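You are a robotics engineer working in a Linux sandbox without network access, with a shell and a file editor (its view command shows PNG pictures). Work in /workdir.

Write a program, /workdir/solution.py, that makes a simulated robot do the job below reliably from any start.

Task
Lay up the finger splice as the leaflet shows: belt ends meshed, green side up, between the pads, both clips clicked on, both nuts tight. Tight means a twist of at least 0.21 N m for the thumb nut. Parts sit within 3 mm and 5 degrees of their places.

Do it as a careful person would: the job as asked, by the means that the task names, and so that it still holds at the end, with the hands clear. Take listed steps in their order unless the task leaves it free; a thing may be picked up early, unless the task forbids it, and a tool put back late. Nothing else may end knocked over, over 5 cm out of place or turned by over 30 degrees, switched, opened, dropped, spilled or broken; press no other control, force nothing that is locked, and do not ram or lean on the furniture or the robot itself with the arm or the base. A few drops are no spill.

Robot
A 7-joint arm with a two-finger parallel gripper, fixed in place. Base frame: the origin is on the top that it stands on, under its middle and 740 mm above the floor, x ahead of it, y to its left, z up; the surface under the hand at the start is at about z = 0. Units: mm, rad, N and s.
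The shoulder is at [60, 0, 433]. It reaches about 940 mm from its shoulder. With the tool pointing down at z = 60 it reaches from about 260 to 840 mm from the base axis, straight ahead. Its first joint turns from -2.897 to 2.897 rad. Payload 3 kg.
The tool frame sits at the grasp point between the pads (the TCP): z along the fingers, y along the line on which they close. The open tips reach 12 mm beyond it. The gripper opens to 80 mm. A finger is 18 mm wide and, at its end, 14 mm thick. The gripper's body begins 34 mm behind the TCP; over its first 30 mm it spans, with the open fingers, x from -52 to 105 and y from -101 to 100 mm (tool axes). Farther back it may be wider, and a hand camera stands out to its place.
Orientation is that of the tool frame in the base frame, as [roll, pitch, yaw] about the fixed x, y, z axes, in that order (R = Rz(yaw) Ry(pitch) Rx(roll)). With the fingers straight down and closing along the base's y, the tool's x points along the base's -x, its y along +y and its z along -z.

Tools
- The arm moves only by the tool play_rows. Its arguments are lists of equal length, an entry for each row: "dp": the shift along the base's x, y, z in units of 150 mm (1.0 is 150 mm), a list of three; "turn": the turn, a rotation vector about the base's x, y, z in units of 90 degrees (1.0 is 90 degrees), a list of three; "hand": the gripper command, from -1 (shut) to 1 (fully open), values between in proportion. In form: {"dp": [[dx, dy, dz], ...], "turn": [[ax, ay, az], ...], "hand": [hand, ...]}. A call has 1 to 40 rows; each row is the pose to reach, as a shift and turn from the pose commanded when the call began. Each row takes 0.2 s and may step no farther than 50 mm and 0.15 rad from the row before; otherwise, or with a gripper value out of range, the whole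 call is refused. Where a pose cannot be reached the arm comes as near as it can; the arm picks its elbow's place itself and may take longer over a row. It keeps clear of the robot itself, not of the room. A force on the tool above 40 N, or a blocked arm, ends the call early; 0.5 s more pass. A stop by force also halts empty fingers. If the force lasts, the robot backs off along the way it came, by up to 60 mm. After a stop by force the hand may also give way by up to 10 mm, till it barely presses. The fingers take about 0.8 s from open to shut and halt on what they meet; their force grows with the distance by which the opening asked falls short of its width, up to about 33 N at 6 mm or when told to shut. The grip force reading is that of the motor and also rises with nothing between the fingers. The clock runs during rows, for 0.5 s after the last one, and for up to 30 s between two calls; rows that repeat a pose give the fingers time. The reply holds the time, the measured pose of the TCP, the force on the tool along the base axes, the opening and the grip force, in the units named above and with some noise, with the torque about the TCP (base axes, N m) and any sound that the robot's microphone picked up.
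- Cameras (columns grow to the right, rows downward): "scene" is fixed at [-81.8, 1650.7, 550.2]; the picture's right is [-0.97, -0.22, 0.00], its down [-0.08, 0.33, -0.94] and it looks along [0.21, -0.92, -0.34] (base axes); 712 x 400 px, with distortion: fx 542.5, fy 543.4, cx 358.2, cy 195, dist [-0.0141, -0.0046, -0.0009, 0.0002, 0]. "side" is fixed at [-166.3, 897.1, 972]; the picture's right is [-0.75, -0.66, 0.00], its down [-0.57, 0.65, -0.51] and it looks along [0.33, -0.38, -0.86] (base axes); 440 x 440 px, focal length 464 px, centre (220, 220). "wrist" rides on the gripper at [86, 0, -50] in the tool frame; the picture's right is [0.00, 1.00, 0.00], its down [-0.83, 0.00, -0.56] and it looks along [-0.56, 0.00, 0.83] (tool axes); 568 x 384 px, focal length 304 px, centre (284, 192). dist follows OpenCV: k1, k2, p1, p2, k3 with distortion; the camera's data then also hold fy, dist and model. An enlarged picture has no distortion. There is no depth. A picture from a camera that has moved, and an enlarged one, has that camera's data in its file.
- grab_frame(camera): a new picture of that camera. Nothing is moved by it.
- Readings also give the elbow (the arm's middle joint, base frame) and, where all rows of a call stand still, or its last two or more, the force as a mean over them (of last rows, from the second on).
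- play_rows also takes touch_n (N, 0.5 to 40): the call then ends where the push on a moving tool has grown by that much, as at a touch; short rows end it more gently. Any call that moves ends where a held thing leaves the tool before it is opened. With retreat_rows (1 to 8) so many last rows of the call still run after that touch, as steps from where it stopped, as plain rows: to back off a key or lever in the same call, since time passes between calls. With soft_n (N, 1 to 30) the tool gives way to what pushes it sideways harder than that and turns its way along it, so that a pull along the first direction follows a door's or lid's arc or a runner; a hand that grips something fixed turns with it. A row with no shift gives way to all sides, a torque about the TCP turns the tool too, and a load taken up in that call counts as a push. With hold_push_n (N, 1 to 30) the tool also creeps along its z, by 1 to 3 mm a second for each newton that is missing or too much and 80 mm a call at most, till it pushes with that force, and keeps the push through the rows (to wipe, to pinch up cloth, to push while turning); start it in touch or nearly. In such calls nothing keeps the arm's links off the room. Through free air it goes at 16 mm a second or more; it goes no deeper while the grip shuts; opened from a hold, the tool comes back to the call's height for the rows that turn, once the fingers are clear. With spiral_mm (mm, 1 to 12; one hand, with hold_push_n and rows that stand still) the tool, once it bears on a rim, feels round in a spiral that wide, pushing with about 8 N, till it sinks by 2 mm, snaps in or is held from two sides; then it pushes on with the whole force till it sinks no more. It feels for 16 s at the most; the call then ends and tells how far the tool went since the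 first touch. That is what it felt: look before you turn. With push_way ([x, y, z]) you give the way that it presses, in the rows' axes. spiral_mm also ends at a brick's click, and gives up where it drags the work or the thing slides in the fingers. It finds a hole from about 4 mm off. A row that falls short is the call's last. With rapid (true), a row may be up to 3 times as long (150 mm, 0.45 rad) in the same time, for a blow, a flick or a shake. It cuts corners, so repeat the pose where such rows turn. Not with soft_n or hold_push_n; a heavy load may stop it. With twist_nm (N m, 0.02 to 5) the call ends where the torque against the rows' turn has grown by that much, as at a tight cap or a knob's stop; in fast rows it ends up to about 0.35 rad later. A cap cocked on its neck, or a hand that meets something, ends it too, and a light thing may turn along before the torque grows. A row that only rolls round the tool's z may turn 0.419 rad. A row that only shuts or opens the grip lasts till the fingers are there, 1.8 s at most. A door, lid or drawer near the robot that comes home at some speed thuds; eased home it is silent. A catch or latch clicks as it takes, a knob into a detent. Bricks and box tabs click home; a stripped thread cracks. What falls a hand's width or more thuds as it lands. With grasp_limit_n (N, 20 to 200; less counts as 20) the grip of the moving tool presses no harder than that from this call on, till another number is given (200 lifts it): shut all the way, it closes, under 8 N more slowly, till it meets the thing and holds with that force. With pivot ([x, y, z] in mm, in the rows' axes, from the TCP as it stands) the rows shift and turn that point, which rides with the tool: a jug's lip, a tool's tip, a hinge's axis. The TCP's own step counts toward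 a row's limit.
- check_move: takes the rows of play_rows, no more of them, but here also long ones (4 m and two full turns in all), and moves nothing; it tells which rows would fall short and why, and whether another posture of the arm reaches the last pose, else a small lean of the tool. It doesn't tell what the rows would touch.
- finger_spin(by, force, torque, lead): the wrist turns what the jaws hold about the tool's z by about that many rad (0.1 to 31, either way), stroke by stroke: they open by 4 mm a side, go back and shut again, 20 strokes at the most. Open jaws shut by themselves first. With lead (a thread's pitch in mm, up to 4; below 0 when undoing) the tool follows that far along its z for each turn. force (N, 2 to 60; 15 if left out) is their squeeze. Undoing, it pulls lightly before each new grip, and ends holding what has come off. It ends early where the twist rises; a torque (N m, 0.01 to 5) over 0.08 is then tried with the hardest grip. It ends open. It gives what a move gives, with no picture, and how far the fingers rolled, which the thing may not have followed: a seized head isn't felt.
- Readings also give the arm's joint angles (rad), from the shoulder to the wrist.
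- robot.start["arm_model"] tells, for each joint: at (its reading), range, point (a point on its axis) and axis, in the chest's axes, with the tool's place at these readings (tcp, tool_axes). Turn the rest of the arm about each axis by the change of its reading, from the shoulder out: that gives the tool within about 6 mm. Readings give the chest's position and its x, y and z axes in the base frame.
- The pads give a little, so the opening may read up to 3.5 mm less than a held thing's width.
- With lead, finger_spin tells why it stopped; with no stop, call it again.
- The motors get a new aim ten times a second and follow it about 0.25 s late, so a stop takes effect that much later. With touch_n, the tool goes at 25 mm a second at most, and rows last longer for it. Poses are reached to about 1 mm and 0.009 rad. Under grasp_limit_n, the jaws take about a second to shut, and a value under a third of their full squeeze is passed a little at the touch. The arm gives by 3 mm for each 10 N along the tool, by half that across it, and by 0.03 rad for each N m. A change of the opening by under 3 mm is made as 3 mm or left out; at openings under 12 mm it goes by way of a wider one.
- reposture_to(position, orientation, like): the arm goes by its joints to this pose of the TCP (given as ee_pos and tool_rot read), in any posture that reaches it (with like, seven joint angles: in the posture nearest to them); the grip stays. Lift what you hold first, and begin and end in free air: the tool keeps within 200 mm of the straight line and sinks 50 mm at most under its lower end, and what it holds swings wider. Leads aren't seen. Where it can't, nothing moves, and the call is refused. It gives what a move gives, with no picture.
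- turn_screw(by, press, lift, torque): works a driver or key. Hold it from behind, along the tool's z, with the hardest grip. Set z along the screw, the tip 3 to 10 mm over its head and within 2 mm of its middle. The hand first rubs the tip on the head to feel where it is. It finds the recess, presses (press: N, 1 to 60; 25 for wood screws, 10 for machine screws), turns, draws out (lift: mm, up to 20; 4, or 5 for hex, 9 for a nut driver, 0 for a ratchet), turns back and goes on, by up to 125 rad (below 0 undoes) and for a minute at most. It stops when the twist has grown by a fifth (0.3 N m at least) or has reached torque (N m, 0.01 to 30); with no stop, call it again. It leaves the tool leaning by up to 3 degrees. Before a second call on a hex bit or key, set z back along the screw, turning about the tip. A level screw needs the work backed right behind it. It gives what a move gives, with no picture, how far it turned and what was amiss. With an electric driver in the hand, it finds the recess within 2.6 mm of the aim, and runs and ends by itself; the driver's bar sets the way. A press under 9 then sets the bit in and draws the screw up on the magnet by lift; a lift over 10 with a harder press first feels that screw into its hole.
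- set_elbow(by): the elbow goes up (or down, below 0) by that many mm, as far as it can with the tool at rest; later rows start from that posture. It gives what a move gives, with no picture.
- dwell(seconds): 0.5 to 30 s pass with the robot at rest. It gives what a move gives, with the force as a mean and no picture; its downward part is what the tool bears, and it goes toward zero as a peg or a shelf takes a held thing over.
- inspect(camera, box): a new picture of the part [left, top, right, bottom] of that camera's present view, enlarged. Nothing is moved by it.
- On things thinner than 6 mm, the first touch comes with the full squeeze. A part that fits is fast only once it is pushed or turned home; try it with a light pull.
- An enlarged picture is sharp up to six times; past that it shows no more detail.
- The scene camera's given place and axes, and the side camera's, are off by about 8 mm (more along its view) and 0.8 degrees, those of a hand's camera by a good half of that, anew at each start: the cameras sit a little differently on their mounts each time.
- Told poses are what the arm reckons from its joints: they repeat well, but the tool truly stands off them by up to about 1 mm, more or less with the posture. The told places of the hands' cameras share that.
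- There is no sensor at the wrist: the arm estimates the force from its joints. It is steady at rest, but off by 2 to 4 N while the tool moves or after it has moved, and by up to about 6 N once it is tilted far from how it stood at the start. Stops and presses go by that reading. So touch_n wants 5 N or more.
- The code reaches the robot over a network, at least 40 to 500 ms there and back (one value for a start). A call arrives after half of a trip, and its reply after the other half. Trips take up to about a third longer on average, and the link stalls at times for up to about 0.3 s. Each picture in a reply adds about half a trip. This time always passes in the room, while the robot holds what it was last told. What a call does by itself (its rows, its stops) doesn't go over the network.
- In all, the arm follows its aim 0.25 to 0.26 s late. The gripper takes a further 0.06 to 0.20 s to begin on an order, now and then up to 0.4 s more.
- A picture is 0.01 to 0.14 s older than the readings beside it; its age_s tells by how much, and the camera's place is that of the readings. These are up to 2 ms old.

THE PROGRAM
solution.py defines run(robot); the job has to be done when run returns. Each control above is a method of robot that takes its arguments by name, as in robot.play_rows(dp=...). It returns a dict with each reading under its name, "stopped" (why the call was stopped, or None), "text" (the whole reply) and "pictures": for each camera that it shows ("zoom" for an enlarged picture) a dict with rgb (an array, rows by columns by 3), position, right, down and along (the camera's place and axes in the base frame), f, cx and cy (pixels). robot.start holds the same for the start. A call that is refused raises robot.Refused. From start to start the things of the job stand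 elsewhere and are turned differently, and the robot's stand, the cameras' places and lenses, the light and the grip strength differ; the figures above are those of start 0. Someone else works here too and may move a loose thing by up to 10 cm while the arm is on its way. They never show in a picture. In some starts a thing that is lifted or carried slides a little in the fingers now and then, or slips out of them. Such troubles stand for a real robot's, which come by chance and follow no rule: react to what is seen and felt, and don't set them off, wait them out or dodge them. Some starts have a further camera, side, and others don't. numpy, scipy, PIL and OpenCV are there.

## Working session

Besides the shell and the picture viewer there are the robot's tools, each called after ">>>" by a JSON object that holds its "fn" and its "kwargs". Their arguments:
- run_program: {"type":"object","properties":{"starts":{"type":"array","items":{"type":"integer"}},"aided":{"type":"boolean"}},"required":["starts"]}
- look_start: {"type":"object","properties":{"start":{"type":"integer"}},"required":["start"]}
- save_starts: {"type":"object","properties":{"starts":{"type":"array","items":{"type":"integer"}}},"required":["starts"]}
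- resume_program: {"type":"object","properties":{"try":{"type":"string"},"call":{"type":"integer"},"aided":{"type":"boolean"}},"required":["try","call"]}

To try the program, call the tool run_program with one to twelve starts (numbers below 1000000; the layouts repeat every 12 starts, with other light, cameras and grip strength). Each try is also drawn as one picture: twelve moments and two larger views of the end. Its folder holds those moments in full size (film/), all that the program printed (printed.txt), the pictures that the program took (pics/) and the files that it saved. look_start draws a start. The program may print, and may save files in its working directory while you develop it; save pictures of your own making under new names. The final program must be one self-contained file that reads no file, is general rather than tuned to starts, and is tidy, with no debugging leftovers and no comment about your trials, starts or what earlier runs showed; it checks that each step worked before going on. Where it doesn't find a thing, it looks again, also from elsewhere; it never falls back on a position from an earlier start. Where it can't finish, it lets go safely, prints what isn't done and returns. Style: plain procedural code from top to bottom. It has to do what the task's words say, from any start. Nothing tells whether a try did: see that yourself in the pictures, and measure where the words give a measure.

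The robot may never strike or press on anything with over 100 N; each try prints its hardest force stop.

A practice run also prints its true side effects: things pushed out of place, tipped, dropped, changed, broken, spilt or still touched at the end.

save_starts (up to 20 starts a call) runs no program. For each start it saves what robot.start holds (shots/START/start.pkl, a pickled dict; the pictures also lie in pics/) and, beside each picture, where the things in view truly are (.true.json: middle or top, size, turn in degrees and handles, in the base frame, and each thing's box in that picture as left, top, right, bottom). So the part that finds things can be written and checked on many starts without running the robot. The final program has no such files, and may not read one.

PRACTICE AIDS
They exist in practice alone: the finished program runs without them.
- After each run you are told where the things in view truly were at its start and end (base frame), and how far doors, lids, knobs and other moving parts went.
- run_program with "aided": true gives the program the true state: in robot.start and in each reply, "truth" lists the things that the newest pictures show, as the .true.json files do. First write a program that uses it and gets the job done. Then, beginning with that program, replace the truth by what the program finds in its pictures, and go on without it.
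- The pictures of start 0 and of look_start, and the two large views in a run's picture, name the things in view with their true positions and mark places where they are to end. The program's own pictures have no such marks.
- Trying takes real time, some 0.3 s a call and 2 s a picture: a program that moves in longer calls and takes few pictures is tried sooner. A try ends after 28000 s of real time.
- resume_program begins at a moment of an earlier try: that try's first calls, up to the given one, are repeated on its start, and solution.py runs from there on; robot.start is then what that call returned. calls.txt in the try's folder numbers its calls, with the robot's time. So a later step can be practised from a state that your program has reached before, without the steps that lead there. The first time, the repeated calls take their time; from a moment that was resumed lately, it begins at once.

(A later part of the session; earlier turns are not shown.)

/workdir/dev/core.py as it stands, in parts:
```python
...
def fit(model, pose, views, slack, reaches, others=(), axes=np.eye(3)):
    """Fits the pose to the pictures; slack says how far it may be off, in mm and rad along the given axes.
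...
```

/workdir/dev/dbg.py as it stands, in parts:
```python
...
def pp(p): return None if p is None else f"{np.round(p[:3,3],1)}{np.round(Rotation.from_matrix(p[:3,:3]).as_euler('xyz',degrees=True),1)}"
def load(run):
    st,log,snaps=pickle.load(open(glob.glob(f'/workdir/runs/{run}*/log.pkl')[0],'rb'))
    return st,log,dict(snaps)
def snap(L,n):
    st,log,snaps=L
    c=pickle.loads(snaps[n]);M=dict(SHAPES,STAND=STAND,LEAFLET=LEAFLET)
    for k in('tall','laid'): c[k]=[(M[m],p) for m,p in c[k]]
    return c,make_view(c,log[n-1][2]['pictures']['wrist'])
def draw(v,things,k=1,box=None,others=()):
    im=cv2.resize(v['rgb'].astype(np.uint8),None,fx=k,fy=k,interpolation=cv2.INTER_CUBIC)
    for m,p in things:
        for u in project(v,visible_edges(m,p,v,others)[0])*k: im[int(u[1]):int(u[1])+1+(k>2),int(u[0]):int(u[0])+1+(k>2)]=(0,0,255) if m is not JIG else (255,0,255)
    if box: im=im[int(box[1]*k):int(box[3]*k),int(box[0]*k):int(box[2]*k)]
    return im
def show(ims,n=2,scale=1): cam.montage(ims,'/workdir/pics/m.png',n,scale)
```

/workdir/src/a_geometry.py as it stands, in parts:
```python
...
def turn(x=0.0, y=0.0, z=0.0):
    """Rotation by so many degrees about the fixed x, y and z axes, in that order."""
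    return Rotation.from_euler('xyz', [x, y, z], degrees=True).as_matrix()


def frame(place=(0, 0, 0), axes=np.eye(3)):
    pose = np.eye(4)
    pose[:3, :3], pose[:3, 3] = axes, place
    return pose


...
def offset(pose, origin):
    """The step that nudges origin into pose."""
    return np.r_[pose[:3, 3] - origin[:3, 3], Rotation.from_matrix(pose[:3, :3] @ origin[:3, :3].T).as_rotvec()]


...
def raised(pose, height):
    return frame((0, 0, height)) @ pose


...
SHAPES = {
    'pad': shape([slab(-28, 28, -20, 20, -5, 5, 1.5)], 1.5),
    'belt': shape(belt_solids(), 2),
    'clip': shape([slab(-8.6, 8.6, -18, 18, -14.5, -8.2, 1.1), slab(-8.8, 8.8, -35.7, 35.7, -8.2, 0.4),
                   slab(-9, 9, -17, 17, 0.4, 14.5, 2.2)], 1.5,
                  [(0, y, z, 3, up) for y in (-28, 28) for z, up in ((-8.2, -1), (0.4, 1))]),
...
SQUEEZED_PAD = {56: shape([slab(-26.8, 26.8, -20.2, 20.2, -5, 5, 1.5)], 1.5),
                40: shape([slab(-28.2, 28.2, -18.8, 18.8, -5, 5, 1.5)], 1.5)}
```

View /workdir/pics/m.png

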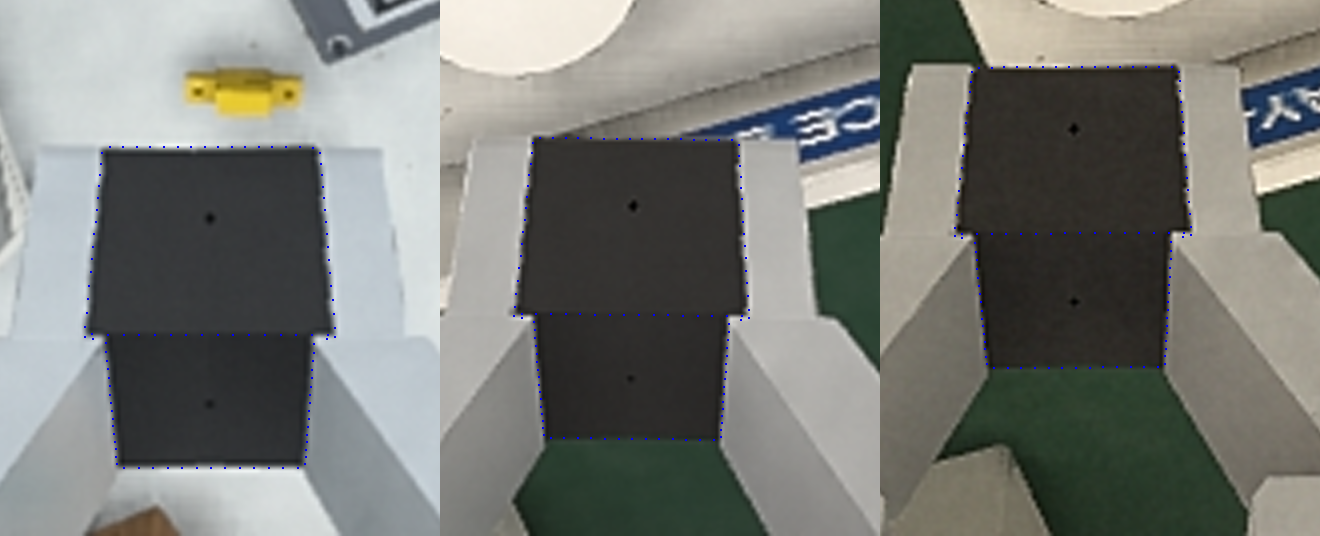

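```bash
cd /workdir; cat > /tmp/t22.py <<'P'
import sys; sys.path.insert(0,'/workdir/dev')
from dbg import *
from multiprocessing import Pool
def one(s):
    L=load(f'021_start{s}'); out=[]; prev=None
    for n in sorted(L[2]):
        c=pickle.loads(L[2][n])
        if not c['held']: continue
        c,v=snap(L,n); h=c['held']; tool=v['tool']
        model = SQUEEZED_PAD[h['width']] if h['kind'] == 'pad' else SHAPES[h['kind']]
        def f(sink,swing,slack,reach):
            p,su=fit(model,raised(tool @ frame(axes=turn(y=swing)) @ h['pose'], -sink),[v],slack,reach,axes=tool[:3,:3])
            d=offset(inv(tool)@p,h['pose'])*U
            return su,d[[0,2,4]]
        A=f(0,0,(1, 1, 0.15, 0.005, 0.003, 0.02),(6,4,2,2))
        B=max((f(k,0,(0.08,1,2,0.02,0.05,0.02),(9,6,4,2,2)) for k in (0,4,8)),key=lambda r:r[0])
        C=max((f(k,w,(3, 1, 2, 0.02, 0.1, 0.02),(9,6,4,2,2)) for k,w in ((0,0),(4,0),(8,0),(0,15),(0,-15),(4,15),(4,-15),(3,35),(3,-35))),key=lambda r:r[0])
        if A[0]<0.8 or C[0]>A[0]+0.1:
            line=f"{s} {n} {h['kind']}{h['width']} A {A[0]:.2f} {np.round(A[1],1)} B {B[0]:.2f} {np.round(B[1],1)} C {C[0]:.2f} {np.round(C[1],1)}"
            if prev!=(h['kind'],round(A[0]*8)): out.append(line)
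            prev=(h['kind'],round(A[0]*8))
    return out
with Pool(4) as P:
    for o in P.map(one,range(12,24)): print('\n'.join(o))
P
python3 /tmp/t22.py
```

```text
12 145 pad40 A 0.78 [-0.5  0.   0.1] B 0.97 [ 1.  -1.2  1. ] C 0.99 [ 0.9 -1.1  0.9]
12 161 pad56 A 0.88 [-0.2 -0.1  0. ] B 1.00 [ 0.  -0.3  0.4] C 1.00 [ 0.3 -0.5  0.6]
12 231 nut29.5 A 0.79 [-0.7 -0.  -0. ] B 0.75 [-0.  -0.4  0.1] C 0.85 [-1.3  0.3 -1.2]
13 77 belt40 A 0.23 [-0.  0.  0.] B 0.37 [1.4 5.1 2.2] C 0.36 [1.6 5.  2.2]
13 82 belt40 A 0.14 [ 0.8  0.  -0. ] B 0.19 [1.4 3.4 1.8] C 0.18 [ 5.9  9.7 15.1]
13 140 clip29 A 0.72 [ 0.2 -0.  -0. ] B 0.75 [ 0.   0.  -0.6] C 0.80 [-0.3  0.4 -0.5]
13 143 clip29 A 0.68 [ 0. -0. -0.] B 0.75 [ 0.  -0.1 -0.1] C 0.76 [ 0.9 -0.6  1.4]
13 174 clip34 A 0.49 [-0.7 -0.1 -0.1] B 1.00 [-0.  -0.3  0.1] C 0.98 [-1.3  1.2  2.7]
13 211 clip29 A 0.72 [-0.1 -0.  -0. ] B 0.78 [-0.  -0.1 -0.7] C 0.79 [-0.4  0.2 -1. ]
13 227 clip34 A 0.54 [-0.6 -0.1 -0. ] B 1.00 [ 1.7 -0.4  2. ] C 1.00 [ 4.5 -3.1  1.3]
13 281 clip34 A 0.25 [-0.2 -0.  -0. ] B 0.98 [0.  3.3 1.7] C 1.00 [ -4.5   0.6 -48.4]
13 316 plate50 A 0.79 [-0.1  0.1  0.1] B 0.80 [0.  0.3 0.4] C 0.81 [-0.   0.3  0.4]
13 339 nut29.5 A 0.76 [ 0.  0. -0.] B 0.84 [-0.   0.1 -0.5] C 0.88 [-0.6  0.4 -0.9]
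14 95 clip34 A 0.76 [-0.   0.1  0. ] B 0.75 [-0.   0.1  0. ] C 0.80 [-0.3  0.3 -0.3]
14 238 plate50 A 0.80 [-0.  -0.1  0.1] B 0.86 [ 0.  -0.1  0.3] C 0.87 [ 0.  -0.1  0.4]
14 252 nut29.5 A 0.70 [-1.8 -0.1 -0. ] B 0.71 [ 0.  -1.  -0.3] C 0.70 [ 0.2 -1.1 -0. ]
15 34 pad40 A 0.80 [-0.8 -0.1 -0.1] B 1.00 [ 0.7 -1.6  0.8] C 1.00 [ 1.  -1.9  1. ]
15 51 pad56 A 0.89 [-0.2 -0.1 -0.1] B 1.00 [ 0.  -0.4  0. ] C 1.00 [ 0.4 -0.6  0.3]
15 123 clip34 A 0.71 [-0.5 -0.  -0. ] B 0.84 [3.4 3.3 8. ] C 0.94 [ 1.   3.6 16.1]
15 195 clip34 A 0.65 [-0.8 -0.1 -0.1] B 0.87 [ 0.  -0.5 -1.1] C 1.00 [ 0.4  3.9 16.5]
15 249 pad56 A 0.88 [-0.2 -0.1 -0. ] B 0.99 [ 0.  -0.3 -0. ] C 1.00 [ 0.5 -0.7  0.4]
15 271 plate50 A 0.53 [-1.  -0.1  0. ] B 0.96 [ 0.1 -1.7  1.3] C 0.96 [ 0.1 -1.7  1.3]
15 293 nut29.5 A 0.80 [-0.9 -0.  -0. ] B 0.78 [-0.  -0.6  0.5] C 0.91 [-1.7  0.4 -1.3]
15 314 nut29.5 A 0.82 [-0.8 -0.1 -0. ] B 0.95 [-0.7 -0.2 -1.5] C 0.98 [-0.7 -0.3 -1.8]
15 330 nut29.5 A 0.78 [-0.7 -0.  -0. ] B 0.78 [-0.  -0.5 -0.1] C 0.93 [-1.9  0.7 -1.9]
16 107 clip34 A 0.65 [-0.5 -0.1 -0. ] B 0.65 [1.7 3.  3. ] C 0.97 [ 4.2 -2.8  1. ]
16 125 clip34 A 0.56 [-0.8 -0.1 -0. ] B 0.75 [ 0.  -0.2 -1.3] C 0.96 [ 4.2 -2.9  1.1]
16 141 clip34 A 0.69 [-1.  -0.1 -0. ] B 0.75 [1.7 2.7 3.3] C 1.00 [ 4.2 -3.2  1.3]
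16 157 clip34 A 0.53 [-0.9 -0.1 -0. ] B 0.66 [ 0.  -0.3 -1.3] C 1.00 [ 4.1 -3.1  1.2]
16 173 clip34 A 0.67 [-0.3 -0.1 -0. ] B 0.75 [1.7 3.1 3.2] C 1.00 [ 4.1 -2.6  1. ]
16 253 clip34 A 0.70 [-1.1 -0.1  0. ] B 0.67 [1.7 2.7 3.3] C 0.97 [ 4.2 -3.2  1.1]
16 269 clip34 A 0.57 [-0.7 -0.1 -0. ] B 0.68 [1.7 2.7 3.4] C 0.97 [ 3.8 -2.7  1. ]
16 285 clip34 A 0.56 [-0.8 -0.1 -0. ] B 0.67 [1.7 2.7 3.3] C 0.96 [ 3.9 -2.8  1. ]
16 304 clip34 A 0.89 [0.1 0.  0. ] B 1.00 [-3.6  3.4  2. ] C 1.00 [-4.7  4.   1.2]
16 342 clip34 A 0.73 [0.3 0.1 0. ] B 0.72 [0.  0.2 0. ] C 0.69 [0.2 0.1 0.1]
16 361 clip34 A 0.50 [-0.5 -0.1 -0. ] B 0.71 [-0.   0.6 -3.6] C 0.86 [-4.1  2.8 -3.9]
16 369 clip34 A 0.75 [-0.  0. -0.] B 0.76 [-0.   0.  -0.2] C 0.75 [-0.8  0.5 -0.6]
16 384 clip34 A 0.65 [-0.  -0.1 -0.1] B 0.72 [1.7 3.  3.4] C 1.00 [ 3.6 -2.3  1.1]
16 387 clip34 A 0.72 [ 0.1 -0.  -0. ] B 1.00 [-3.6  3.5  2.2] C 1.00 [-4.9  4.2  1.1]
16 424 pad56 A 0.53 [-0.4 -0.   0. ] B 0.96 [ 0.7  1.3 -0.4] C 0.99 [0.7 0.1 3.2]
16 440 pad56 A 0.70 [0.1 0.  0.1] B 1.00 [0.1 0.2 1.1] C 1.00 [ 0.5 -0.2  1.4]
16 462 plate50 A 0.59 [-0.3 -0.1  0.1] B 0.78 [ 0.1 -1.1  0.1] C 0.86 [ 0.4 -1.1  0.5]
16 480 nut29.5 A 0.78 [ 0.2  0.  -0. ] B 0.78 [ 0.   0.2 -0.5] C 0.88 [-0.3  0.3 -1.3]
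17 35 pad40 A 0.77 [-0.2 -0.  -0. ] B 0.77 [ 0.  -0.3 -0. ] C 0.98 [ 1.3 -1.3  0.3]
17 95 belt40 A 0.27 [-0.4 -0.   0. ] B 0.89 [ 0.   4.1 -0.1] C 0.88 [ 0.2  4.  -0.2]
17 130 clip34 A 0.30 [-0.2 -0.  -0. ] B 0.64 [ 0.   0.4 -5.1] C 0.95 [ 1.4  2.5 14.9]
17 133 clip34 A 0.70 [0.2 0.  0. ] B 0.75 [ 0.   0.9 -3.9] C 1.00 [-0.7  5.7 12.9]
17 187 clip29 A 0.61 [ 0.  -0.1  0. ] B 0.71 [ 0.  -0.2 -0.3] C 0.78 [ 1.5 -1.   0.4]
17 202 clip34 A 0.26 [-0.8 -0.1 -0.1] B 1.00 [-0.   0.9  4.8] C 0.98 [-0.5  1.2  4.7]
17 270 plate50 A 0.69 [-0.1 -0.2  0.2] B 0.83 [-0.  -0.4  0.2] C 0.83 [-0.  -0.4  0.2]
17 292 nut29.5 A 0.78 [-0.1  0.   0. ] B 0.80 [-0.  -0.   0.5] C 0.84 [-0.1 -0.   0.9]
17 314 nut29.5 A 0.82 [-0.8 -0.  -0. ] B 0.80 [-0.  -0.4 -0.2] C 0.93 [-1.5  0.3 -1.1]
17 317 nut29.5 A 0.64 [ 2.7  0.1 -0. ] B 1.00 [ 0.   1.9 -1.3] C 1.00 [ 0.4  1.6 -1.2]
17 330 nut29.5 A 0.82 [-0.9 -0.  -0. ] B 0.85 [-0.  -0.5 -0.3] C 0.94 [-0.9 -0.1 -0.8]
18 35 pad56 A 0.78 [-0.2 -0.   0. ] B 0.87 [ 0.  -0.4  2. ] C 0.87 [ 0.1 -0.5  2.6]
18 69 pad56 A 0.84 [-0.7 -0.1 -0.1] B 0.89 [ 0.  -0.8 -0.2] C 1.00 [ 1.  -1.6  0.6]
18 103 pad56 A 0.67 [-0.7 -0.1 -0.1] B 0.88 [ 0.  -0.8 -0.4] C 1.00 [ 1.2 -1.8  0.6]
18 120 pad56 A 0.51 [-1.  -0.1 -0.1] B 0.88 [ 0.  -1.2 -0.4] C 1.00 [ 0.9 -1.8  0.2]
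18 137 pad56 A 0.88 [-0.6 -0.1 -0.2] B 0.88 [ 0.  -0.7 -0.2] C 1.00 [ 0.9 -1.4  0.5]
18 154 pad56 A 0.60 [-1.3 -0.2 -0.1] B 0.91 [ 0.  -1.3  0.1] C 1.00 [ 0.6 -1.8  0.6]
18 171 pad56 A 0.52 [-1.9 -0.1 -0.1] B 1.00 [-0.  -1.9  0.3] C 1.00 [-0.1 -1.8  0.2]
18 188 pad56 A 0.80 [-1.3 -0.2 -0.1] B 1.00 [ 0.  -1.3  0.3] C 1.00 [ 0.3 -1.5  0.5]
18 205 pad56 A 0.51 [-1.7 -0.1 -0.1] B 1.00 [ 0.  -1.7  0.2] C 1.00 [ 0.2 -1.8  0.3]
18 273 belt40 A 0.78 [ 0.6 -0.6  0.6] B 0.83 [ 0.1 -1.3 -0. ] C 0.90 [ 0.6 -1.3  0.1]
18 297 belt40 A 0.47 [-0.9  0.   0. ] B 0.65 [-0.   1.3 -1.1] C 0.80 [-1.8  1.3 -1.1]
18 301 belt40 A 0.81 [-0.  0. -0.] B 0.82 [-0.1  0.1  0. ] C 1.00 [-0.9  0.   0. ]
18 325 belt40 A 0.44 [-0.3  0.   0. ] B 0.65 [-0.1  1.7 -0.8] C 0.82 [-1.5  1.6 -0.8]
18 329 belt40 A 0.80 [-0. -0.  0.] B 0.80 [-0.  0.  0.] C 1.00 [-1.  0.  0.]
18 343 clip34 A 0.79 [ 2.2  0.1 -0. ] B 0.87 [0.  2.1 1.2] C 0.99 [0.9 1.3 0.5]
18 362 clip34 A 0.66 [-1.3 -0.   0. ] B 0.98 [-0.  -0.4  3.8] C 0.98 [-0.2 -0.3  3.8]
18 379 clip34 A 0.83 [-0.8 -0.2  0. ] B 0.99 [ 0.  -0.9  0.3] C 0.99 [ 0.  -0.9  0.6]
18 383 clip34 A 0.76 [ 2.5  0.1 -0.1] B 0.97 [0.  2.4 0.2] C 1.00 [ -5.8   1.4 -42.5]
18 415 pad56 A 0.88 [-0.6 -0.1 -0.1] B 1.00 [ 0.  -0.7  0.1] C 1.00 [ 0.4 -1.   0.4]
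18 457 plate50 A 0.54 [-0.3 -0.2  0.1] B 0.88 [ 0.1 -1.2  0. ] C 0.93 [ 0.3 -1.   0.6]
18 496 plate50 A 0.64 [-0.7 -0.1  0.1] B 0.96 [-0.  -1.4  0.1] C 0.96 [-0.  -1.4  0.1]
18 563 nut29.5 A 0.74 [-1.8 -0.1 -0. ] B 0.80 [-0.  -1.1 -0.6] C 0.83 [-0.4 -0.9 -0.8]
19 40 pad56 A 0.71 [ 0.1 -0.1 -0. ] B 0.85 [ 0.  -0.3 -1.4] C 0.87 [ 0.4 -0.6 -1. ]
19 61 belt40 A 0.25 [ 0.   0.2 -0.3] B 0.86 [1.  2.3 0.4] C 0.91 [0.6 2.4 0.4]
19 101 belt40 A 0.53 [ 0.2  0.1 -0.1] B 0.51 [ 0.   0.2 -0.1] C 0.55 [ 1.8  0.2 -0. ]
19 158 clip34 A 0.72 [-0.6 -0.1 -0. ] B 0.75 [2.7 3.2 7. ] C 0.96 [ 0.5  3.3 15.1]
19 178 clip34 A 0.26 [ 0. -0. -0.] B 0.98 [0.  3.5 0.9] C 1.00 [ -5.1   0.9 -49.9]
19 228 plate50 A 0.76 [ 0.3 -0.2  0.2] B 0.77 [ 0.1 -0.7 -0.4] C 0.87 [ 0.4 -0.6  0.2]
19 339 nut29.5 A 0.72 [-0.  0. -0.] B 0.72 [-0.  0.  0.] C 0.81 [-3.6  1.6 -2.6]
19 357 nut29.5 A 0.09 [-1.2 -0.1  0. ] B 0.84 [-0.   3.9 -0.5] C 0.86 [-0.8  4.3 -1.1]
19 374 nut29.5 A 0.70 [-0.2  0.  -0. ] B 0.70 [-0.  -0.1 -0.4] C 0.85 [-2.1  0.9 -1.7]
19 417 nut29.5 A 0.68 [-0.1  0.  -0. ] B 0.70 [-0.  -0.  -0.3] C 0.85 [-2.5  1.  -2.6]
19 419 nut29.5 A 0.72 [0. 0. 0.] B 0.77 [0.  0.1 0.6] C 0.80 [ 1.1 -0.4  1.3]
19 468 nut29.5 A 0.67 [ 0.1 -0.   0. ] B 0.68 [0.  0.1 0.3] C 0.89 [ 2.4 -1.   1.6]
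19 491 nut29.5 A 0.78 [-0.1  0.  -0. ] B 0.80 [-0.  -0.   0.1] C 0.82 [-3.2  1.5 -1.8]
19 561 nut29.5 A 0.66 [-0.2  0.  -0. ] B 0.76 [-0.  -0.1 -0.2] C 0.77 [-2.9  1.2 -2.4]
19 563 nut29.5 A 0.79 [-0.  0.  0.] B 0.79 [0.  0.1 0.5] C 0.77 [-0.2  0.1 -0.2]
19 575 nut29.5 A 0.66 [ 0.1 -0.   0. ] B 0.67 [0.  0.1 0.2] C 0.84 [ 2.7 -1.2  1.6]
19 592 nut29.5 A 0.78 [-0.2  0.  -0. ] B 0.78 [-0.  -0.   0.1] C 0.90 [-3.2  1.5 -2. ]
19 677 nut29.5 A 0.68 [-0.1  0.   0. ] B 0.74 [-0.   0.1  0.4] C 0.80 [-3.8  1.7 -2.7]
19 710 nut29.5 A 0.76 [-0.7 -0.   0. ] B 0.78 [-0.  -0.4  0.6] C 0.84 [-0.9  0.1 -0.6]
20 125 clip34 A 0.48 [-0.1 -0.1 -0. ] B 0.62 [ 0.   0.  -0.9] C 1.00 [ 4.3 -2.8  1.5]
20 158 clip29 A 0.78 [ 0.1 -0.1 -0. ] B 0.77 [ 0.  -0.2 -0.2] C 0.90 [ 1.3 -1.   0.3]
20 174 clip34 A 0.65 [-0.4 -0.1 -0.1] B 0.92 [-0.   0.8  3.3] C 0.95 [-0.8  1.3  2.8]
20 196 clip34 A 0.88 [ 0. -0.  0.] B 0.99 [0. 0. 1.] C 0.99 [0. 0. 1.]
20 215 pad40 A 0.80 [ 0.  -0.  -0.1] B 0.82 [ 0.  -0.1 -0.3] C 0.93 [3.8 1.7 8.1]
20 278 nut29.5 A 0.74 [-0. -0. -0.] B 0.84 [ 0.  -0.1 -0.9] C 0.86 [ 0.3 -0.2 -0.8]
21 33 pad40 A 0.78 [-0.1 -0.  -0. ] B 0.79 [ 0.  -0.3  0. ] C 1.00 [ 1.4 -1.9  0.6]
21 96 belt40 A 0.39 [ 0.2 -0.1  0.1] B 0.96 [0.  4.7 0.2] C 0.96 [0.3 4.8 0.3]
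21 114 clip34 A 0.60 [-0.3 -0.1 -0. ] B 0.86 [ 0.  -0.2 -1. ] C 0.95 [ 1.   3.6 16.2]
21 130 clip34 A 0.41 [0.5 0.1 0.1] B 0.83 [3.4 2.7 6.4] C 1.00 [ 1.4  3.4 16.7]
21 134 clip34 A 0.63 [-0.  -0.1 -0.1] B 1.00 [-7.   6.4  1.1] C 1.00 [-1.6  4.5  9.9]
21 166 clip34 A 0.76 [ 2.6  0.1 -0.1] B 1.00 [0.  2.6 0.7] C 1.00 [0.2 2.4 0.5]
21 237 nut29.5 A 0.81 [-1. -0. -0.] B 0.79 [-0.  -0.6 -0.2] C 0.94 [-1.5  0.2 -1.3]
22 97 clip34 A 0.80 [-0.1 -0.3  0. ] B 0.80 [ 0.  -0.4  0.4] C 0.81 [ 0.2 -0.5  0.4]
22 115 clip34 A 0.63 [-0.3 -0.1 -0.1] B 1.00 [ 0.  -1.2  3.1] C 0.96 [ 6.8 -5.1  2.9]
22 166 clip29 A 0.80 [ 0.4  0.  -0. ] B 0.88 [-0.   0.4 -1. ] C 0.87 [-0.1  0.4 -1. ]
22 182 clip34 A 0.36 [-0.8 -0.1 -0.1] B 0.65 [ 1.7  2.4 -3.6] C 0.97 [ 1.3  3.1 16.6]
22 220 clip72 A 0.65 [-0.4 -0.   0. ] B 0.69 [-0.   0.3  2.4] C 0.76 [ 4.2 -1.3  6. ]
22 223 clip72 A 0.56 [-0.3  0.  -0. ] B 0.56 [-0.  -0.6 -1.8] C 0.79 [-3.5  0.5 -7.3]
22 239 clip72 A 0.59 [-0.1 -0.  -0. ] B 0.62 [-0.  -0.7 -2.6] C 0.72 [-2.5 -0.4 -8.4]
22 271 clip72 A 0.77 [ 0.1 -0.   0. ] B 0.76 [0.  0.5 2.2] C 0.73 [0.7 0.1 2.6]
22 290 clip34 A 0.88 [0. 0. 0.] B 0.93 [-3.5  4.3 -4.1] C 1.00 [ 3.2 -0.8 -0.1]
22 322 pad40 A 0.77 [-0.4 -0.   0. ] B 0.95 [ 0.  -0.4  2.2] C 1.00 [ 0.8 -1.4  0.9]
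22 357 plate50 A 0.73 [-0.2 -0.3  0.2] B 0.87 [-0.  -0.7  0.2] C 0.87 [-0.  -0.7  0.2]
22 379 nut29.5 A 0.80 [-0.1  0.  -0. ] B 0.81 [-0.  -0.  -0.2] C 0.88 [ 0.2 -0.2  1.3]
23 37 pad56 A 0.77 [0.1 0.  0. ] B 0.92 [ 0.  -0.5 -2.8] C 0.93 [ 0.  -0.5 -2.9]
23 41 pad56 A 0.61 [-0.1  0.   0. ] B 1.00 [-0.   0.6  3. ] C 1.00 [-0.2  0.7  2.8]
23 138 clip29 A 0.72 [-0.2 -0.1 -0. ] B 0.72 [ 0.  -0.2  0.3] C 0.70 [ 0.9 -0.7  0.6]
23 232 plate50 A 0.86 [ 0.1 -0.   0. ] B 0.86 [ 0.  -0.1 -0.2] C 0.98 [0.1 0.8 1.1]
23 237 plate50 A 0.70 [-0.1  0.1 -0.1] B 0.81 [-0.1  0.1 -0.3] C 0.80 [-0.3  0.9  0.3]
23 304 nut29.5 A 0.66 [-0.6  0.   0. ] B 0.80 [-0.  -0.1  1.4] C 0.93 [-2.6  1.2 -0.1]
23 321 nut29.5 A 0.69 [-0.2  0.   0. ] B 0.86 [-0.  -0.   0.8] C 0.90 [-1.3  0.8  0.1]
```

```bash
cd /workdir; sed -n '/^\[81 .*STEP/,/^\[410/p' runs/021_start16/trace.txt | grep -E "grip|set_down|look_again|find_near|lower|fit_part|left" | cut -c1-110 | sed -E 's/ +/ /g' | awk '!/look_again/ || !p {print} {p=/look_again/}' | head -64
```

```text
[85 170s] look_again True [622.1 47.7 9.1][125.7 90. 91.8] 
[89 177s] grip True opening 28.1 held [-0.2 0.1 4.6][-70.2 -89.9 160.3] 
[98 194s] set_down [343. 279.3 9.6][-3.3 89.8 -7.1] 
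[101 199s] look_again True [342.8 280.2 9.3][166.3 89.9 162.6] 
[105 206s] grip True opening 33.3 held [-11.3 -0.4 13.2][-179.5 -65.1 -0.5] 
[114 219s] set_down [343.4 279.5 10.5][115. 89.9 111.2] 
[119 230s] look_again True [338.1 279.8 9.4][-165.8 89.9 -169.7] 
[123 237s] grip True opening 33.3 held [-10.5 -0.1 13.7][179.6 -65. 0.5] 
[132 251s] set_down [342.7 279.9 10.3][-153.5 90. -127.7] 
[135 254s] look_again True [337.5 277.8 9.3][ 159.5 90. -174.5] 
[139 261s] grip True opening 33.3 held [-10.4 -0.1 13.7][179.7 -65. 0. ] 
[148 274s] set_down [342.9 279.6 10.5][52.7 89.8 78.9] 
[151 277s] look_again True [338.4 277.3 9.3][ 162.2 89.9 -171.6] 
[155 284s] grip True opening 33.3 held [-10.7 0. 13.5][-179.6 -65.1 -0.2] 
[164 297s] set_down [342.9 279.7 10.5][67.5 89.9 93.7] 
[167 299s] look_again True [337.5 277.6 9.3][ 165.4 90. -168.4] 
[171 306s] grip True opening 33.3 held [-11. -0.2 13.3][-179.7 -65.1 -0.2] 
[180 321s] set_down [343.4 280. 10.4][-72.9 89.9 -77.1] 
[183 323s] look_again True [338.9 280.2 9.4][-172.9 89.9 -176.7] 
[187 330s] grip True opening 33.1 held [-10.8 0.4 14. ][179.8 -65.1 0.2] 
[196 343s] set_down [343.4 280.2 10.5][177.4 89.8 173.5] 
[199 346s] look_again True [338.1 281. 9.4][178.5 89.9 175. ] 
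[203 353s] grip True opening 33.3 held [-11.2 0.1 13.5][-179.7 -65.1 -0.2] 
[212 366s] set_down [342.7 279.7 10.4][53.2 89.8 49.8] 
[215 368s] look_again True [337.5 280.5 9.3][172.5 89.9 169.2] 
[219 376s] grip True opening 33.3 held [-10.4 -0.2 13.6][179.9 -65.2 0. ] 
[228 389s] set_down [343. 279.7 10.4][127.7 89.7 124.4] 
[231 391s] look_again True [337.7 279.6 9.3][-179. 89.9 177.9] 
[235 398s] grip True opening 33.3 held [-11.2 -0.1 13.7][180. -65.1 -0.1] 
[244 412s] set_down [342.7 279.9 10.3][123.2 89.9 120.2] 
[247 414s] look_again True [337.1 280.1 9.3][-169. 89.9 -172.3] 
[251 421s] grip True opening 33.3 held [-10.5 0.3 13.7][-179.7 -64.9 -0.2] 
[260 434s] set_down [343.1 279.5 10.5][71.6 89.8 68.2] 
[263 436s] look_again True [338.6 280.3 9.3][178.4 90. 175.2] 
[267 443s] grip True opening 33.3 held [-10.8 -0.5 13. ][-179.9 -65.1 -0.1] 
[276 457s] set_down [342.7 279.5 10.2][77.1 89.9 73.9] 
[279 459s] look_again True [337.7 279.8 9.3][176.5 90. 173. ] 
[283 466s] grip True opening 33.3 held [-11. -0.1 13.3][179.6 -65.1 0.4] 
[292 480s] set_down [343.3 279.7 10.1][-56.1 89.7 -59.4] 
[295 482s] look_again True [338.4 280. 9.3][157.2 89.9 153.7] 
[299 489s] grip True opening 33.3 held [-11.1 0.2 13.8][179.3 -64.8 0.4] 
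[308 507s] set_down [343.2 279.7 19.1][ 0.1 -0. -94. ] 
[313 517s] look_again True [343.3 278.1 14.6][ 0. -0. -93.5] 
[317 524s] grip True opening 33.1 held [ 0.1 0.2 14. ][180. 0.1 -0.2] 
[324 535s] lower clip 1.9 [ 0.11 -0.18 1.93 0.16 -0.01 -0.06] 
[330 547s] fit_part =========== clip done (19.4s)
[333 551s] look_again True [819.2 269.7 9.1][147.1 90. 163. ] 
[340 561s] grip True opening 33.3 held [14. 0.2 2. ][ -0.4 -65. 0.2] 
[349 578s] set_down [343.2 279.6 9. ][-139. 89.9 -33. ] 
[355 594s] look_again True [342.6 280. 9.3][-160.9 90. -55.2] 
[359 601s] grip True opening 33.3 held [-11. 0.1 13.8][-179.3 -65.2 -0.7] 
[373 618s] set_down [343.4 279.4 9. ][130.8 89.7 -63.6] 
[378 635s] look_again True [339.7 280.2 9.4][169.9 90. -24.7] 
[382 642s] grip True opening 33.3 held [-10.6 0.3 13.1][179.7 -64.9 0.4] 
[391 659s] set_down [343. 277.3 14.8][ 0.4 -1.5 -74.7] 
[396 668s] look_again True [344. 278.9 14.6][ -0. -0. -76.8] 
[400 675s] grip True opening 33.1 held [ 0.2 0.1 14. ][-179.9 0.1 -0.3] 
[407 688s] lower clip 0.6 [-0.59 -0.28 0.61 -0.03 0.05 0.23] 
```

```bash
cd /workdir; python3 - <<'P'
import sys; sys.path.insert(0,'dev')
from dbg import *
ims=[]
L=load('021_start16')
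ns=sorted(L[2]); 
for n in [x for x in ns if 100<x<126]:
    c,v=snap(L,n)
    th=[(SHAPES['clip'],v['tool']@c['held']['pose'])] if c['held'] else [(SHAPES['clip'],p['pose']) for p in c['loose'] if p['kind']=='clip'][:1]
    print(n,pp(v['tool']),pp(th[0][1]))
    ims.append(draw(v,th,2,(134,164,434,384)))
show(ims,3)
P
```

```text
101 [398.1 275.6 103.2][179.9  24.8  -3.7] [343.  279.3   9.6][-3.3 89.8 -7.1]
107 [381.2 277.8  75. ][179.8  25.   -3.7] [365.4 279.2  67.8][166.3  89.9 162.6]
110 [354.  278.4  61.1][179.8  26.   -3.7] [343.1 279.5  54.9][117.2  89.9 113.4]
119 [399.1 275.3 104.1][-179.8   25.1   -3.7] [343.4 279.5  10.5][115.   89.9 111.2]
125 [376.3 277.3  75.3][179.7  25.   -4. ] [361.  278.5  67.4][-89.2  89.6 -93.2]
```

View /workdir/pics/m.png

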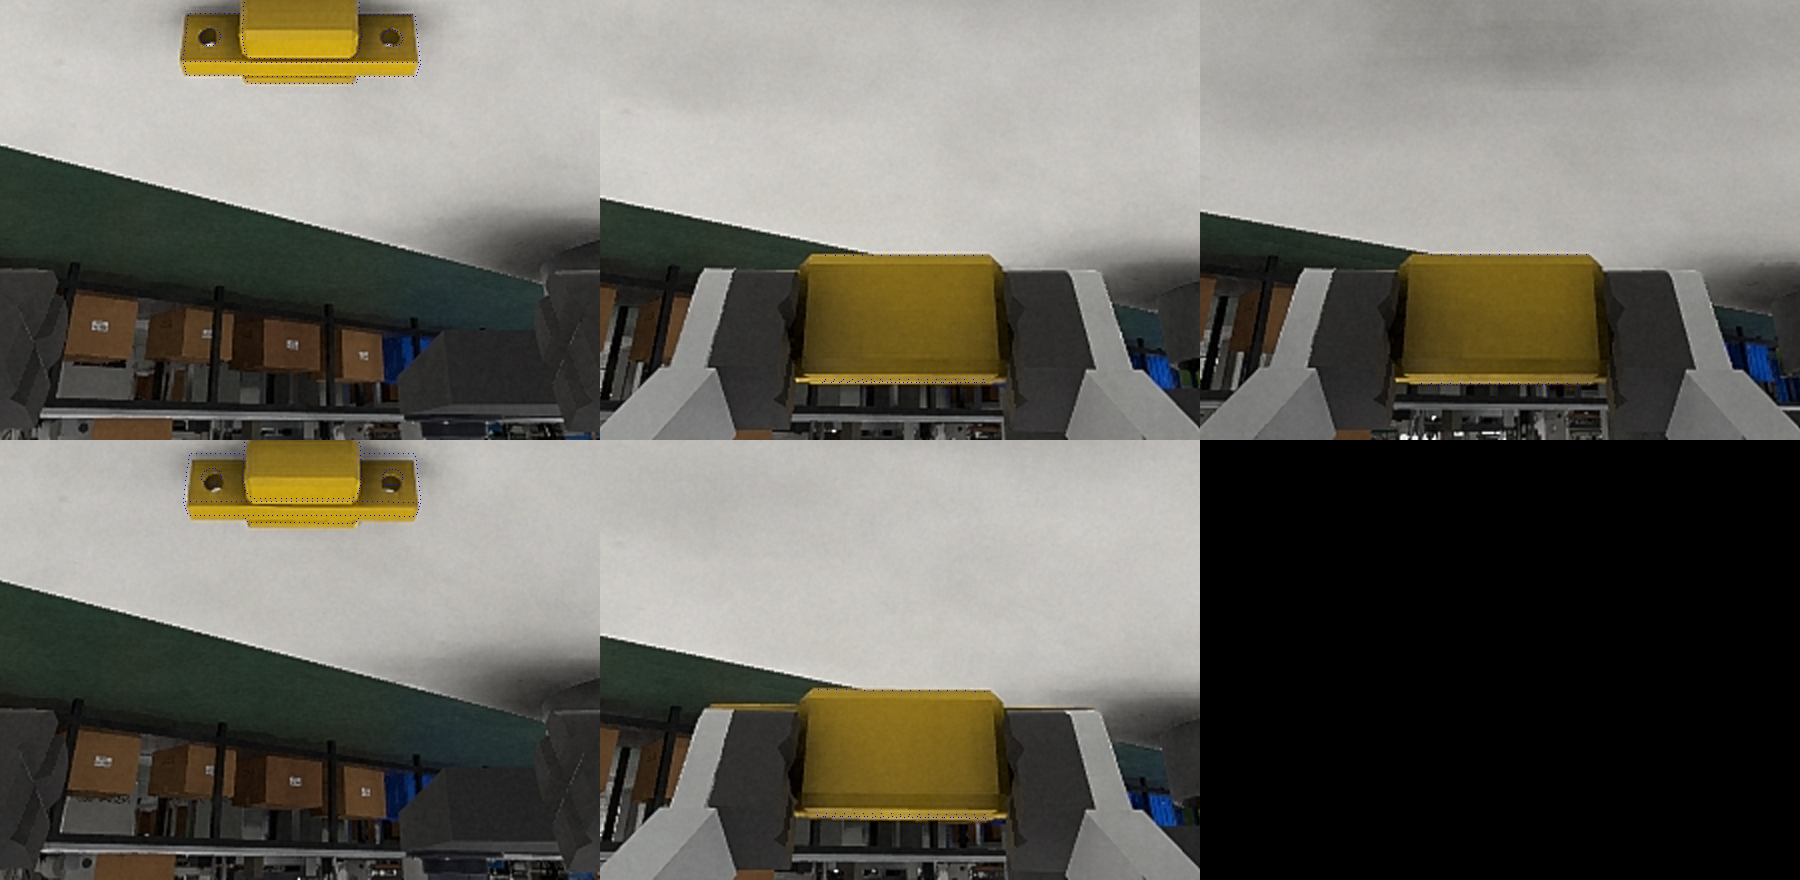

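```bash
cd /workdir; f(){ sed -n "/^\[$2 .*STEP/,/^\[$3 .*fit_part/p" runs/021_start$1/trace.txt | grep -E "grip|set_down|look_again|find_near|lower|fit_part|left|search|None|FAILED|False" | cut -c1-120 | sed -E 's/ +/ /g; s/ [0-9]+s\]/]/' | awk '!/look_again/ || !p {print} {p=/look_again/}'; }; echo 22; f 22 87 313; echo 12; f 12 171 221; echo 23; f 23 202 242
```

```text
22
[88] choose_grasp clip polar [726.12 12.77 14.01 -0.03 -0.01 -88.99] w 34 open 56 cost 1.6 final False 
[91] look_again True [765.4 170.7 9.2][ 14.1 89.9 -62.3] 
[92] choose_grasp clip polar [725.84 12.7 14.19 -0.06 -0.02 -89.15] w 34 open 56 cost 1.6 final False 
[95] grip True opening 33.1 held [11.5 -0.2 5.4][-172. -89.6 171.9] 
[105] set_down [363.8 299.7 9.3][-98.8 89.8 4.6] 
[106] choose_grasp clip polar [ 434.94 46.35 16.99 -21.07 13.5 -123. ] w 34 open 56 cost 15.9 final False 
[109] look_again True [363.7 299.9 9.3][168. 89.9 -88.4] 
[110] choose_grasp clip polar [ 434.93 46.38 16.95 -21.07 13.59 -122.78] w 34 open 56 cost 15.8 final False 
[113] grip True opening 33.1 held [-10.2 -0.1 13.3][-179.8 -65.1 -0.5] 
[122] set_down [365. 299.9 10.9][51.4 89.5 66. ] 
[125] choose_grasp clip polar [441.09 43.51 18.65 12.3 21.39 151.11] w 34 open 56 cost 14.1 final False 
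[127] look_again True [356.7 298.1 9.2][-164.7 90. -150.8] 
[128] choose_grasp clip polar [433.82 44.08 16.9 12.57 21.63 149.82] w 34 open 56 cost 14.1 final False 
[131] grip True opening 33.1 held [-11.4 0. 14. ][179.9 -65.1 0.2] 
[140] set_down [363.6 299.8 14. ][ 0.2 -0.1 -76.2] 
[145] look_again True [367.7 284.8 9.2][ -9.8 89.9 -88.1] 
[146] choose_grasp clip polar [419.26 42.79 14.24 -0.05 0.04 148.97] w 29 open 51 cost 10.0 final False 
[148] look_again True [367.9 284.8 9.1][-19.1 90. -97.2] 
[149] choose_grasp clip polar [419.4 42.77 14.06 -0.02 0.02 149.13] w 29 open 51 cost 10.0 final False 
[152] grip False opening 50.9 held 
[156] find_near clip near [367.89 284.78 9.06] -> [365.5 231.9 9.1][91.9 89.4 13.5] in jig [-26.9 135.5 9.1][
[157] choose_grasp clip polar [383.48 37.2 14.15 -0.22 -0.5 154.4 ] w 29 open 51 cost 10.0 final False 
[160] look_again True [365.4 231.9 9.3][69.6 89.6 -8.7] 
[161] choose_grasp clip polar [383.5 37.22 14.26 -0.27 -0.26 154.52] w 29 open 51 cost 10.0 final False 
[164] grip True opening 27.7 held [-0.4 0.1 4.6][118.6 -89.7 151.3] 
[173] set_down [363.7 300.1 9.6][-164.2 89.8 -2.5] 
[174] choose_grasp clip polar [420.18 46.53 17.19 -22.76 -10.72 -64.88] w 34 open 56 cost 14.1 final False 
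[176] look_again True [363.9 300. 9.2][126.9 90. -71.4] 
[177] choose_grasp clip polar [420.29 46.5 16.91 -22.65 -10.64 -64.78] w 34 open 56 cost 14.1 final False 
[180] grip True opening 33.1 held [-10.8 0.3 13.8][-179.9 -65.2 -0.3] 
[189] set_down [363.6 299.9 17.1][ -0.2 0.1 -78.1] 
[194] look_again True [364.2 298.7 14.6][ 0. -0. -78.1] 
[198] grip True opening 33.1 held [ 0.3 -0.5 14.1][179.9 0. -0.2] 
[205] lower clip 1.6 [ 0. 0. 1.58 -0.3 -0.08 0.22] 
[211] fit_part =========== clip done (16.1s)
[212] choose_grasp clip polar [830.87 21.45 16.97 15.85 -28.97 28.65] w 72 open 77 cost 17.8 final False 
[214] look_again True [839.5 308.5 9.3][-110.9 90. -60.3] 
[215] choose_grasp clip polar [832.71 21.38 17.27 16.04 -28.83 29.16] w 72 open 80 cost 18.1 final False 
[218] grip True opening 71.4 held [-0.8 -0.6 9.7][ -0.2 -57.1 -0. ] 
[227] set_down [838.8 307.4 9.6][-2.1 88.6 48.1] 
[228] choose_grasp clip polar [831.59 21.33 17.37 15.11 -27.58 28.82] w 72 open 80 cost 17.9 final False 
[230] look_again True [839.7 308.3 9.3][-118.5 89.9 -67.5] 
[231] choose_grasp clip polar [832.85 21.36 17.24 16.29 -28.67 29.69] w 72 open 80 cost 18.2 final False 
[234] grip True opening 71.4 held [-1. 0.1 10.6][ -0. -56.8 0.1] 
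[243] set_down [839.4 307. 9.7][-6.6 89. 44.2] 
[244] choose_grasp clip polar [832.06 21.28 17.51 15.2 -27. 29.61] w 72 open 80 cost 18.1 final False 
[246] look_again True [840.5 308.3 9.5][-74.7 89.9 -23.6] 
[247] choose_grasp clip polar [833.59 21.33 17.43 16.36 -28.68 29.8 ] w 72 open 80 cost 18.3 final False 
[250] grip True opening 71.4 held [-1.1 0. 10.1][ -0.2 -56.9 0.2] 
[259] set_down [839.6 307.4 9.9][ 2.7 88.2 53.9] 
[260] choose_grasp clip polar [832.35 21.3 17.55 15.89 -27.51 29.85] w 72 open 80 cost 18.1 final False 
[262] look_again True [840.7 308.3 9.3][-33. 90. 18.3] 
[263] choose_grasp clip polar [833.73 21.33 17.3 16.5 -28.61 30. ] w 72 open 80 cost 18.4 final False 
[266] grip True opening 71.4 held [-1.3 -0.4 10.6][ 0.2 -57. -0.3] 
[275] set_down [363.8 300.5 9.7][123. 90. 114.5] 
[278] choose_grasp clip polar [436.75 43.07 17.42 19.62 15.53 128.46] w 34 open 56 cost 14.1 final False 
[281] look_again True [364.4 300. 9.3][-145.1 90. -153.5] 
[282] choose_grasp clip polar [436.86 42.97 16.99 19.55 15.63 128.59] w 34 open 56 cost 14.1 final False 
[285] grip True opening 33.1 held [-11.4 0.1 13.2][179.8 -65.2 0.1] 
[294] set_down [363.8 299.3 19.7][ -0. 0.3 -98.5] 
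[297] look_again True [363.8 299.1 14.6][ 0. -0. -98.8] 
[301] grip True opening 33.1 held [-0.1 0.4 13.9][179.9 0. -0.1] 
[308] lower clip 1.7 [ 0.19 -0.23 1.66 -0.02 0.08 -0.09] 
[313] fit_part =========== clip done (6.2s)
12
[171] choose_grasp plate None 
[179] find_near plate near [224.95 450.73 6. ] -> [233.7 599.6 6.1][ 2.6 -0.8 90.4] in jig [149.5 -4.4 6.1]
[179] choose_grasp plate None 
[183] find_near plate near [233.69 599.58 6.14] -> [190.3 523.5 10.9][-0.4 1.3 0.2] in jig [73.5 39.2 10.9][ -
[183] choose_grasp plate None (4.1s)
[191] find_near plate near [190.3 523.51 10.87] -> [-62.8 216.8 42. ][ 33.9 -17.5 -65.5] in jig [-232.5 293.2 
[191] choose_grasp plate None 
[192] travel FAILED to [-180.7 242.8 191.2][180. 5. 119.5] at [-157.9 273.1 193.2][177.5 3.9 106.2] 
[195] travel FAILED to [-214.4 303.1 276.8][180. 5. 119.5] at [-204.6 306. 272.9][179.9 5.2 119.2] 
[197] find_near plate near [-62.79 216.75 41.97] -> None 
[202] search plate 
[205] look_again True [376.1 -34. 5.9][ -0. -0. -114.7] 
[209] grip True opening 49.8 held [-0.4 0.1 9. ][-175.2 -0. -89.8] 
[217] lower plate -0.1 [-0.24 0.33 -0.12 0.06 -0.1 -0.07] 
[221] fit_part =========== plate done (42.9s)
23
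[202] choose_grasp plate None 
[206] find_near plate near [ 451.3 -225.3 6. ] -> [ 293.2 -237.1 30.7][ 25. -4.6 -179.9] in jig [-157. 
[207] choose_grasp plate polar [358.49 -48.89 61.11 5.12 12.84 -41.51] w 50 open 55 cost 15.2 final False 
[209] look_again False [ 293.2 -237.1 30.7][ 25. -4.6 -179.9] 
[223] find_near plate near [ 293.16 -237.13 30.74] -> [270.9 -24.1 5.9][ 0.3 2.6 -108.7] in jig [-179.4 2
[226] look_again True [270.6 -24.2 5.9][ -0.1 2. -108.6] 
[230] grip True opening 49.6 held [-0.8 -0.5 10.1][-170. -0.2 -90.2] 
[238] lower plate -0.3 [ 0.18 0.06 -0.27 -0.19 0.19 0.02] 
[242] fit_part =========== plate done (25.5s)
```

```bash
cd /workdir; for s in 12 13 15 19 20 22; do grep -B2 -A3 "grip False" runs/021_start$s/trace.txt | grep -v "choose_grasp" | head -4 | cut -c1-170 | sed -E "s/ +/ /g; s/^/$s /"; done; echo; for s in 14 15 16 17 18; do grep -B2 "find_near plate" runs/021_start$s/trace.txt | cut -c1-130 | sed -E "s/ +/ /g; s/^/$s /"; done
python3 - <<'P'
import sys; sys.path.insert(0,'dev')
from dbg import *
L=load('021_start22')
for n in range(148,154):
    name,kw,r=L[1][n-1]
    if 'ee_pos' in r: print(n,name,len(kw.get('dp',[])),kw.get('touch_n'),r['ee_pos'],r['tool_rot'],r['ft_force'],np.round(r['joint angles'],2),str(r['stopped'])[:30])
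P
```

```text
12 [51 117s] look_again True [109.2 729.1 2.5][ -0. 0. 126.8] 
12 [55 126s] grip False opening 61.8 held 
12 [59 132s] find_near belt near [109.21 729.14 2.53] -> [118.7 717.1 16.6][ -0.3 -0.1 -51.3] in jig [267.3 110.2 16.6][ -0.3 -0.1 -141.4] off [255.91 12.07] (4.1s)
12 [62 142s] look_again True [118.9 717.3 16.2][ 0. 0.1 -51.2] 
13 [108 210s] look_again True [725.8 391.4 9.2][-11.4 89.9 21.8] 
13 [114 221s] grip False opening 56.0 held 
13 [119 232s] find_near clip near [725.78 391.36 9.2 ] -> [648.1 378.2 9.2][-47.2 88.8 -24.5] in jig [225.7 -11.5 9.1][-48.3 88.9 -70.8] off [130.8 57.68] (3.5s)
13 [122 241s] look_again True [648. 378.3 9.4][13.7 89.8 35.7] 
15 [135 265s] look_again True [363.5 298.1 14.7][ -0. -0. -104.5] 
15 [141 276s] grip False opening 55.8 held 
15 [145 282s] find_near clip near [363.5 298.07 14.66] -> [422.7 347.1 14.8][ 0. -1.6 -100.4] in jig [ 94.8 176.5 14.5][ 0. -1.6 -145.3] off [188.06 31.22] (4
15 [148 290s] look_again True [422.9 347.1 14.9][ -0.2 -1.2 -100.3] 
19 [189 314s] look_again True [191.1 76.5 5.5][ 0.1 0. 78.5] 
19 [195 325s] grip False opening 77.5 held 
19 [199 331s] find_near pad near [191.09 76.45 5.46] -> [256.4 103.2 5.8][ 0.5 0.2 72.6] in jig [-346.3 -26.9 5.4][ 0.5 0.2 -17.4] off [355.11 30.72] 
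19 [203 343s] look_again True [256.3 103.3 5.6][ 0.1 0.2 72.6] 
20 [137 248s] look_again True [358.1 447.6 9.2][156.4 90. 60. ] 
20 [143 259s] grip False opening 56.3 held 
20 [145 264s] tidy_arm done 
20 [149 270s] find_near clip near [358.08 447.64 9.23] -> [432.1 462.1 7.9][ 28.5 89.2 -66.1] in jig [ 82.7 150.8 7.9][ 26.7 89.1 -113. ] off [293.22 58.74] (3.8s
22 [151 281s] ! play_rows stopped in row 4: TOUCH [-2.0, 0.6, 2.6]
22 [152 283s] grip False opening 50.9 held 
22 [156 292s] find_near clip near [367.89 284.78 9.06] -> [365.5 231.9 9.1][91.9 89.4 13.5] in jig [-26.9 135.5 9.1][ 92.8 89.5 -30.7] off [222.43 57.84] (3.6s)
22 [160 304s] look_again True [365.4 231.9 9.3][69.6 89.6 -8.7] 

14 [212 422s] choose_grasp plate polar [348.72 -55.15 14.6 0.01 -0.01 120.56] w 50 open 72 cost 0.0 final True 
14 [214 429s] look_again False [ 259.3 -286.2 6. ][ -0. 0. 155.4] 
14 [223 458s] find_near plate near [ 259.26 -286.19 5.95] -> [ 258. -285.9 6.2][ 0.4 -2. -24.7] in jig [-470. -152.7 6.
15 [258 486s] STEP 6 plate
15 [258 486s] choose_grasp plate None 
15 [262 498s] find_near plate near [477.36 159.72 6. ] -> [433.9 -66.4 5.5][ 0.2 0.1 -19. ] in jig [-189.1 -124.2 5.1][ 0
16 [449 760s] STEP 6 plate
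16 [449 760s] choose_grasp plate None 
16 [453 771s] find_near plate near [406.45 88.57 6. ] -> [445. -77.4 6. ][ 0.2 1.6 -75. ] in jig [ -89.8 -139.7 5.7][ 
17 [256 481s] grip True opening 49.6 held [ 0.1 -0.2 8.2][179.9 -0.1 -89.9] 
17 [257 483s] ! play_rows stopped in row 6: the held thing left the tool; the commanded pose is now the measured one [0.1, -0.2, -0
17 [261 489s] find_near plate near [539.7 -26.2 71.2] -> [538.5 -26.9 5.1][ -0.3 1.4 -25.8] in jig [ -87.5 -169.4 4.9][ -0.3 
18 [443 716s] grip True opening 49.7 held [-0.6 0.1 8.7][179.8 0.2 89.8] 
18 [444 717s] ! play_rows stopped in row 4: the held thing left the tool; the commanded pose is now the measured one [0.3, 0.4, -0.
18 [448 725s] find_near plate near [463.3 -50.9 51.6] -> [463. -50.3 5.9][ -1. -1.1 -149.8] in jig [ -58.4 -133.6 5.3][ -0
150 play_rows 5 None [367.7, 285.1, 38.2] [3.14, 0.0, 0.207] [-1.2, 0.1, 0.9] [ 0.63  0.67  0.    2.47 -0.6   0.   -2.12] None
151 play_rows 8 10 [368.0, 285.3, 30.4] [3.139, 0.0, 0.207] [-2.0, 0.6, 2.6] [ 0.64  0.7  -0.01  2.45 -0.6  -0.01 -2.12] stopped in row 4: the force on
152 play_rows 6 None [367.7, 284.9, 100.1] [3.14, 0.0, 0.207] [-0.5, 0.2, -0.1] [ 0.47  0.47  0.16  2.56 -0.56  0.14 -2.18] None
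153 play_rows 24 None [420.7, 216.4, 206.3] [-3.138, -0.309, -2.396] [-3.3, -0.3, -0.3] [ 0.67  0.19 -0.11  2.45 -0.05  0.8  -0.14] None
```

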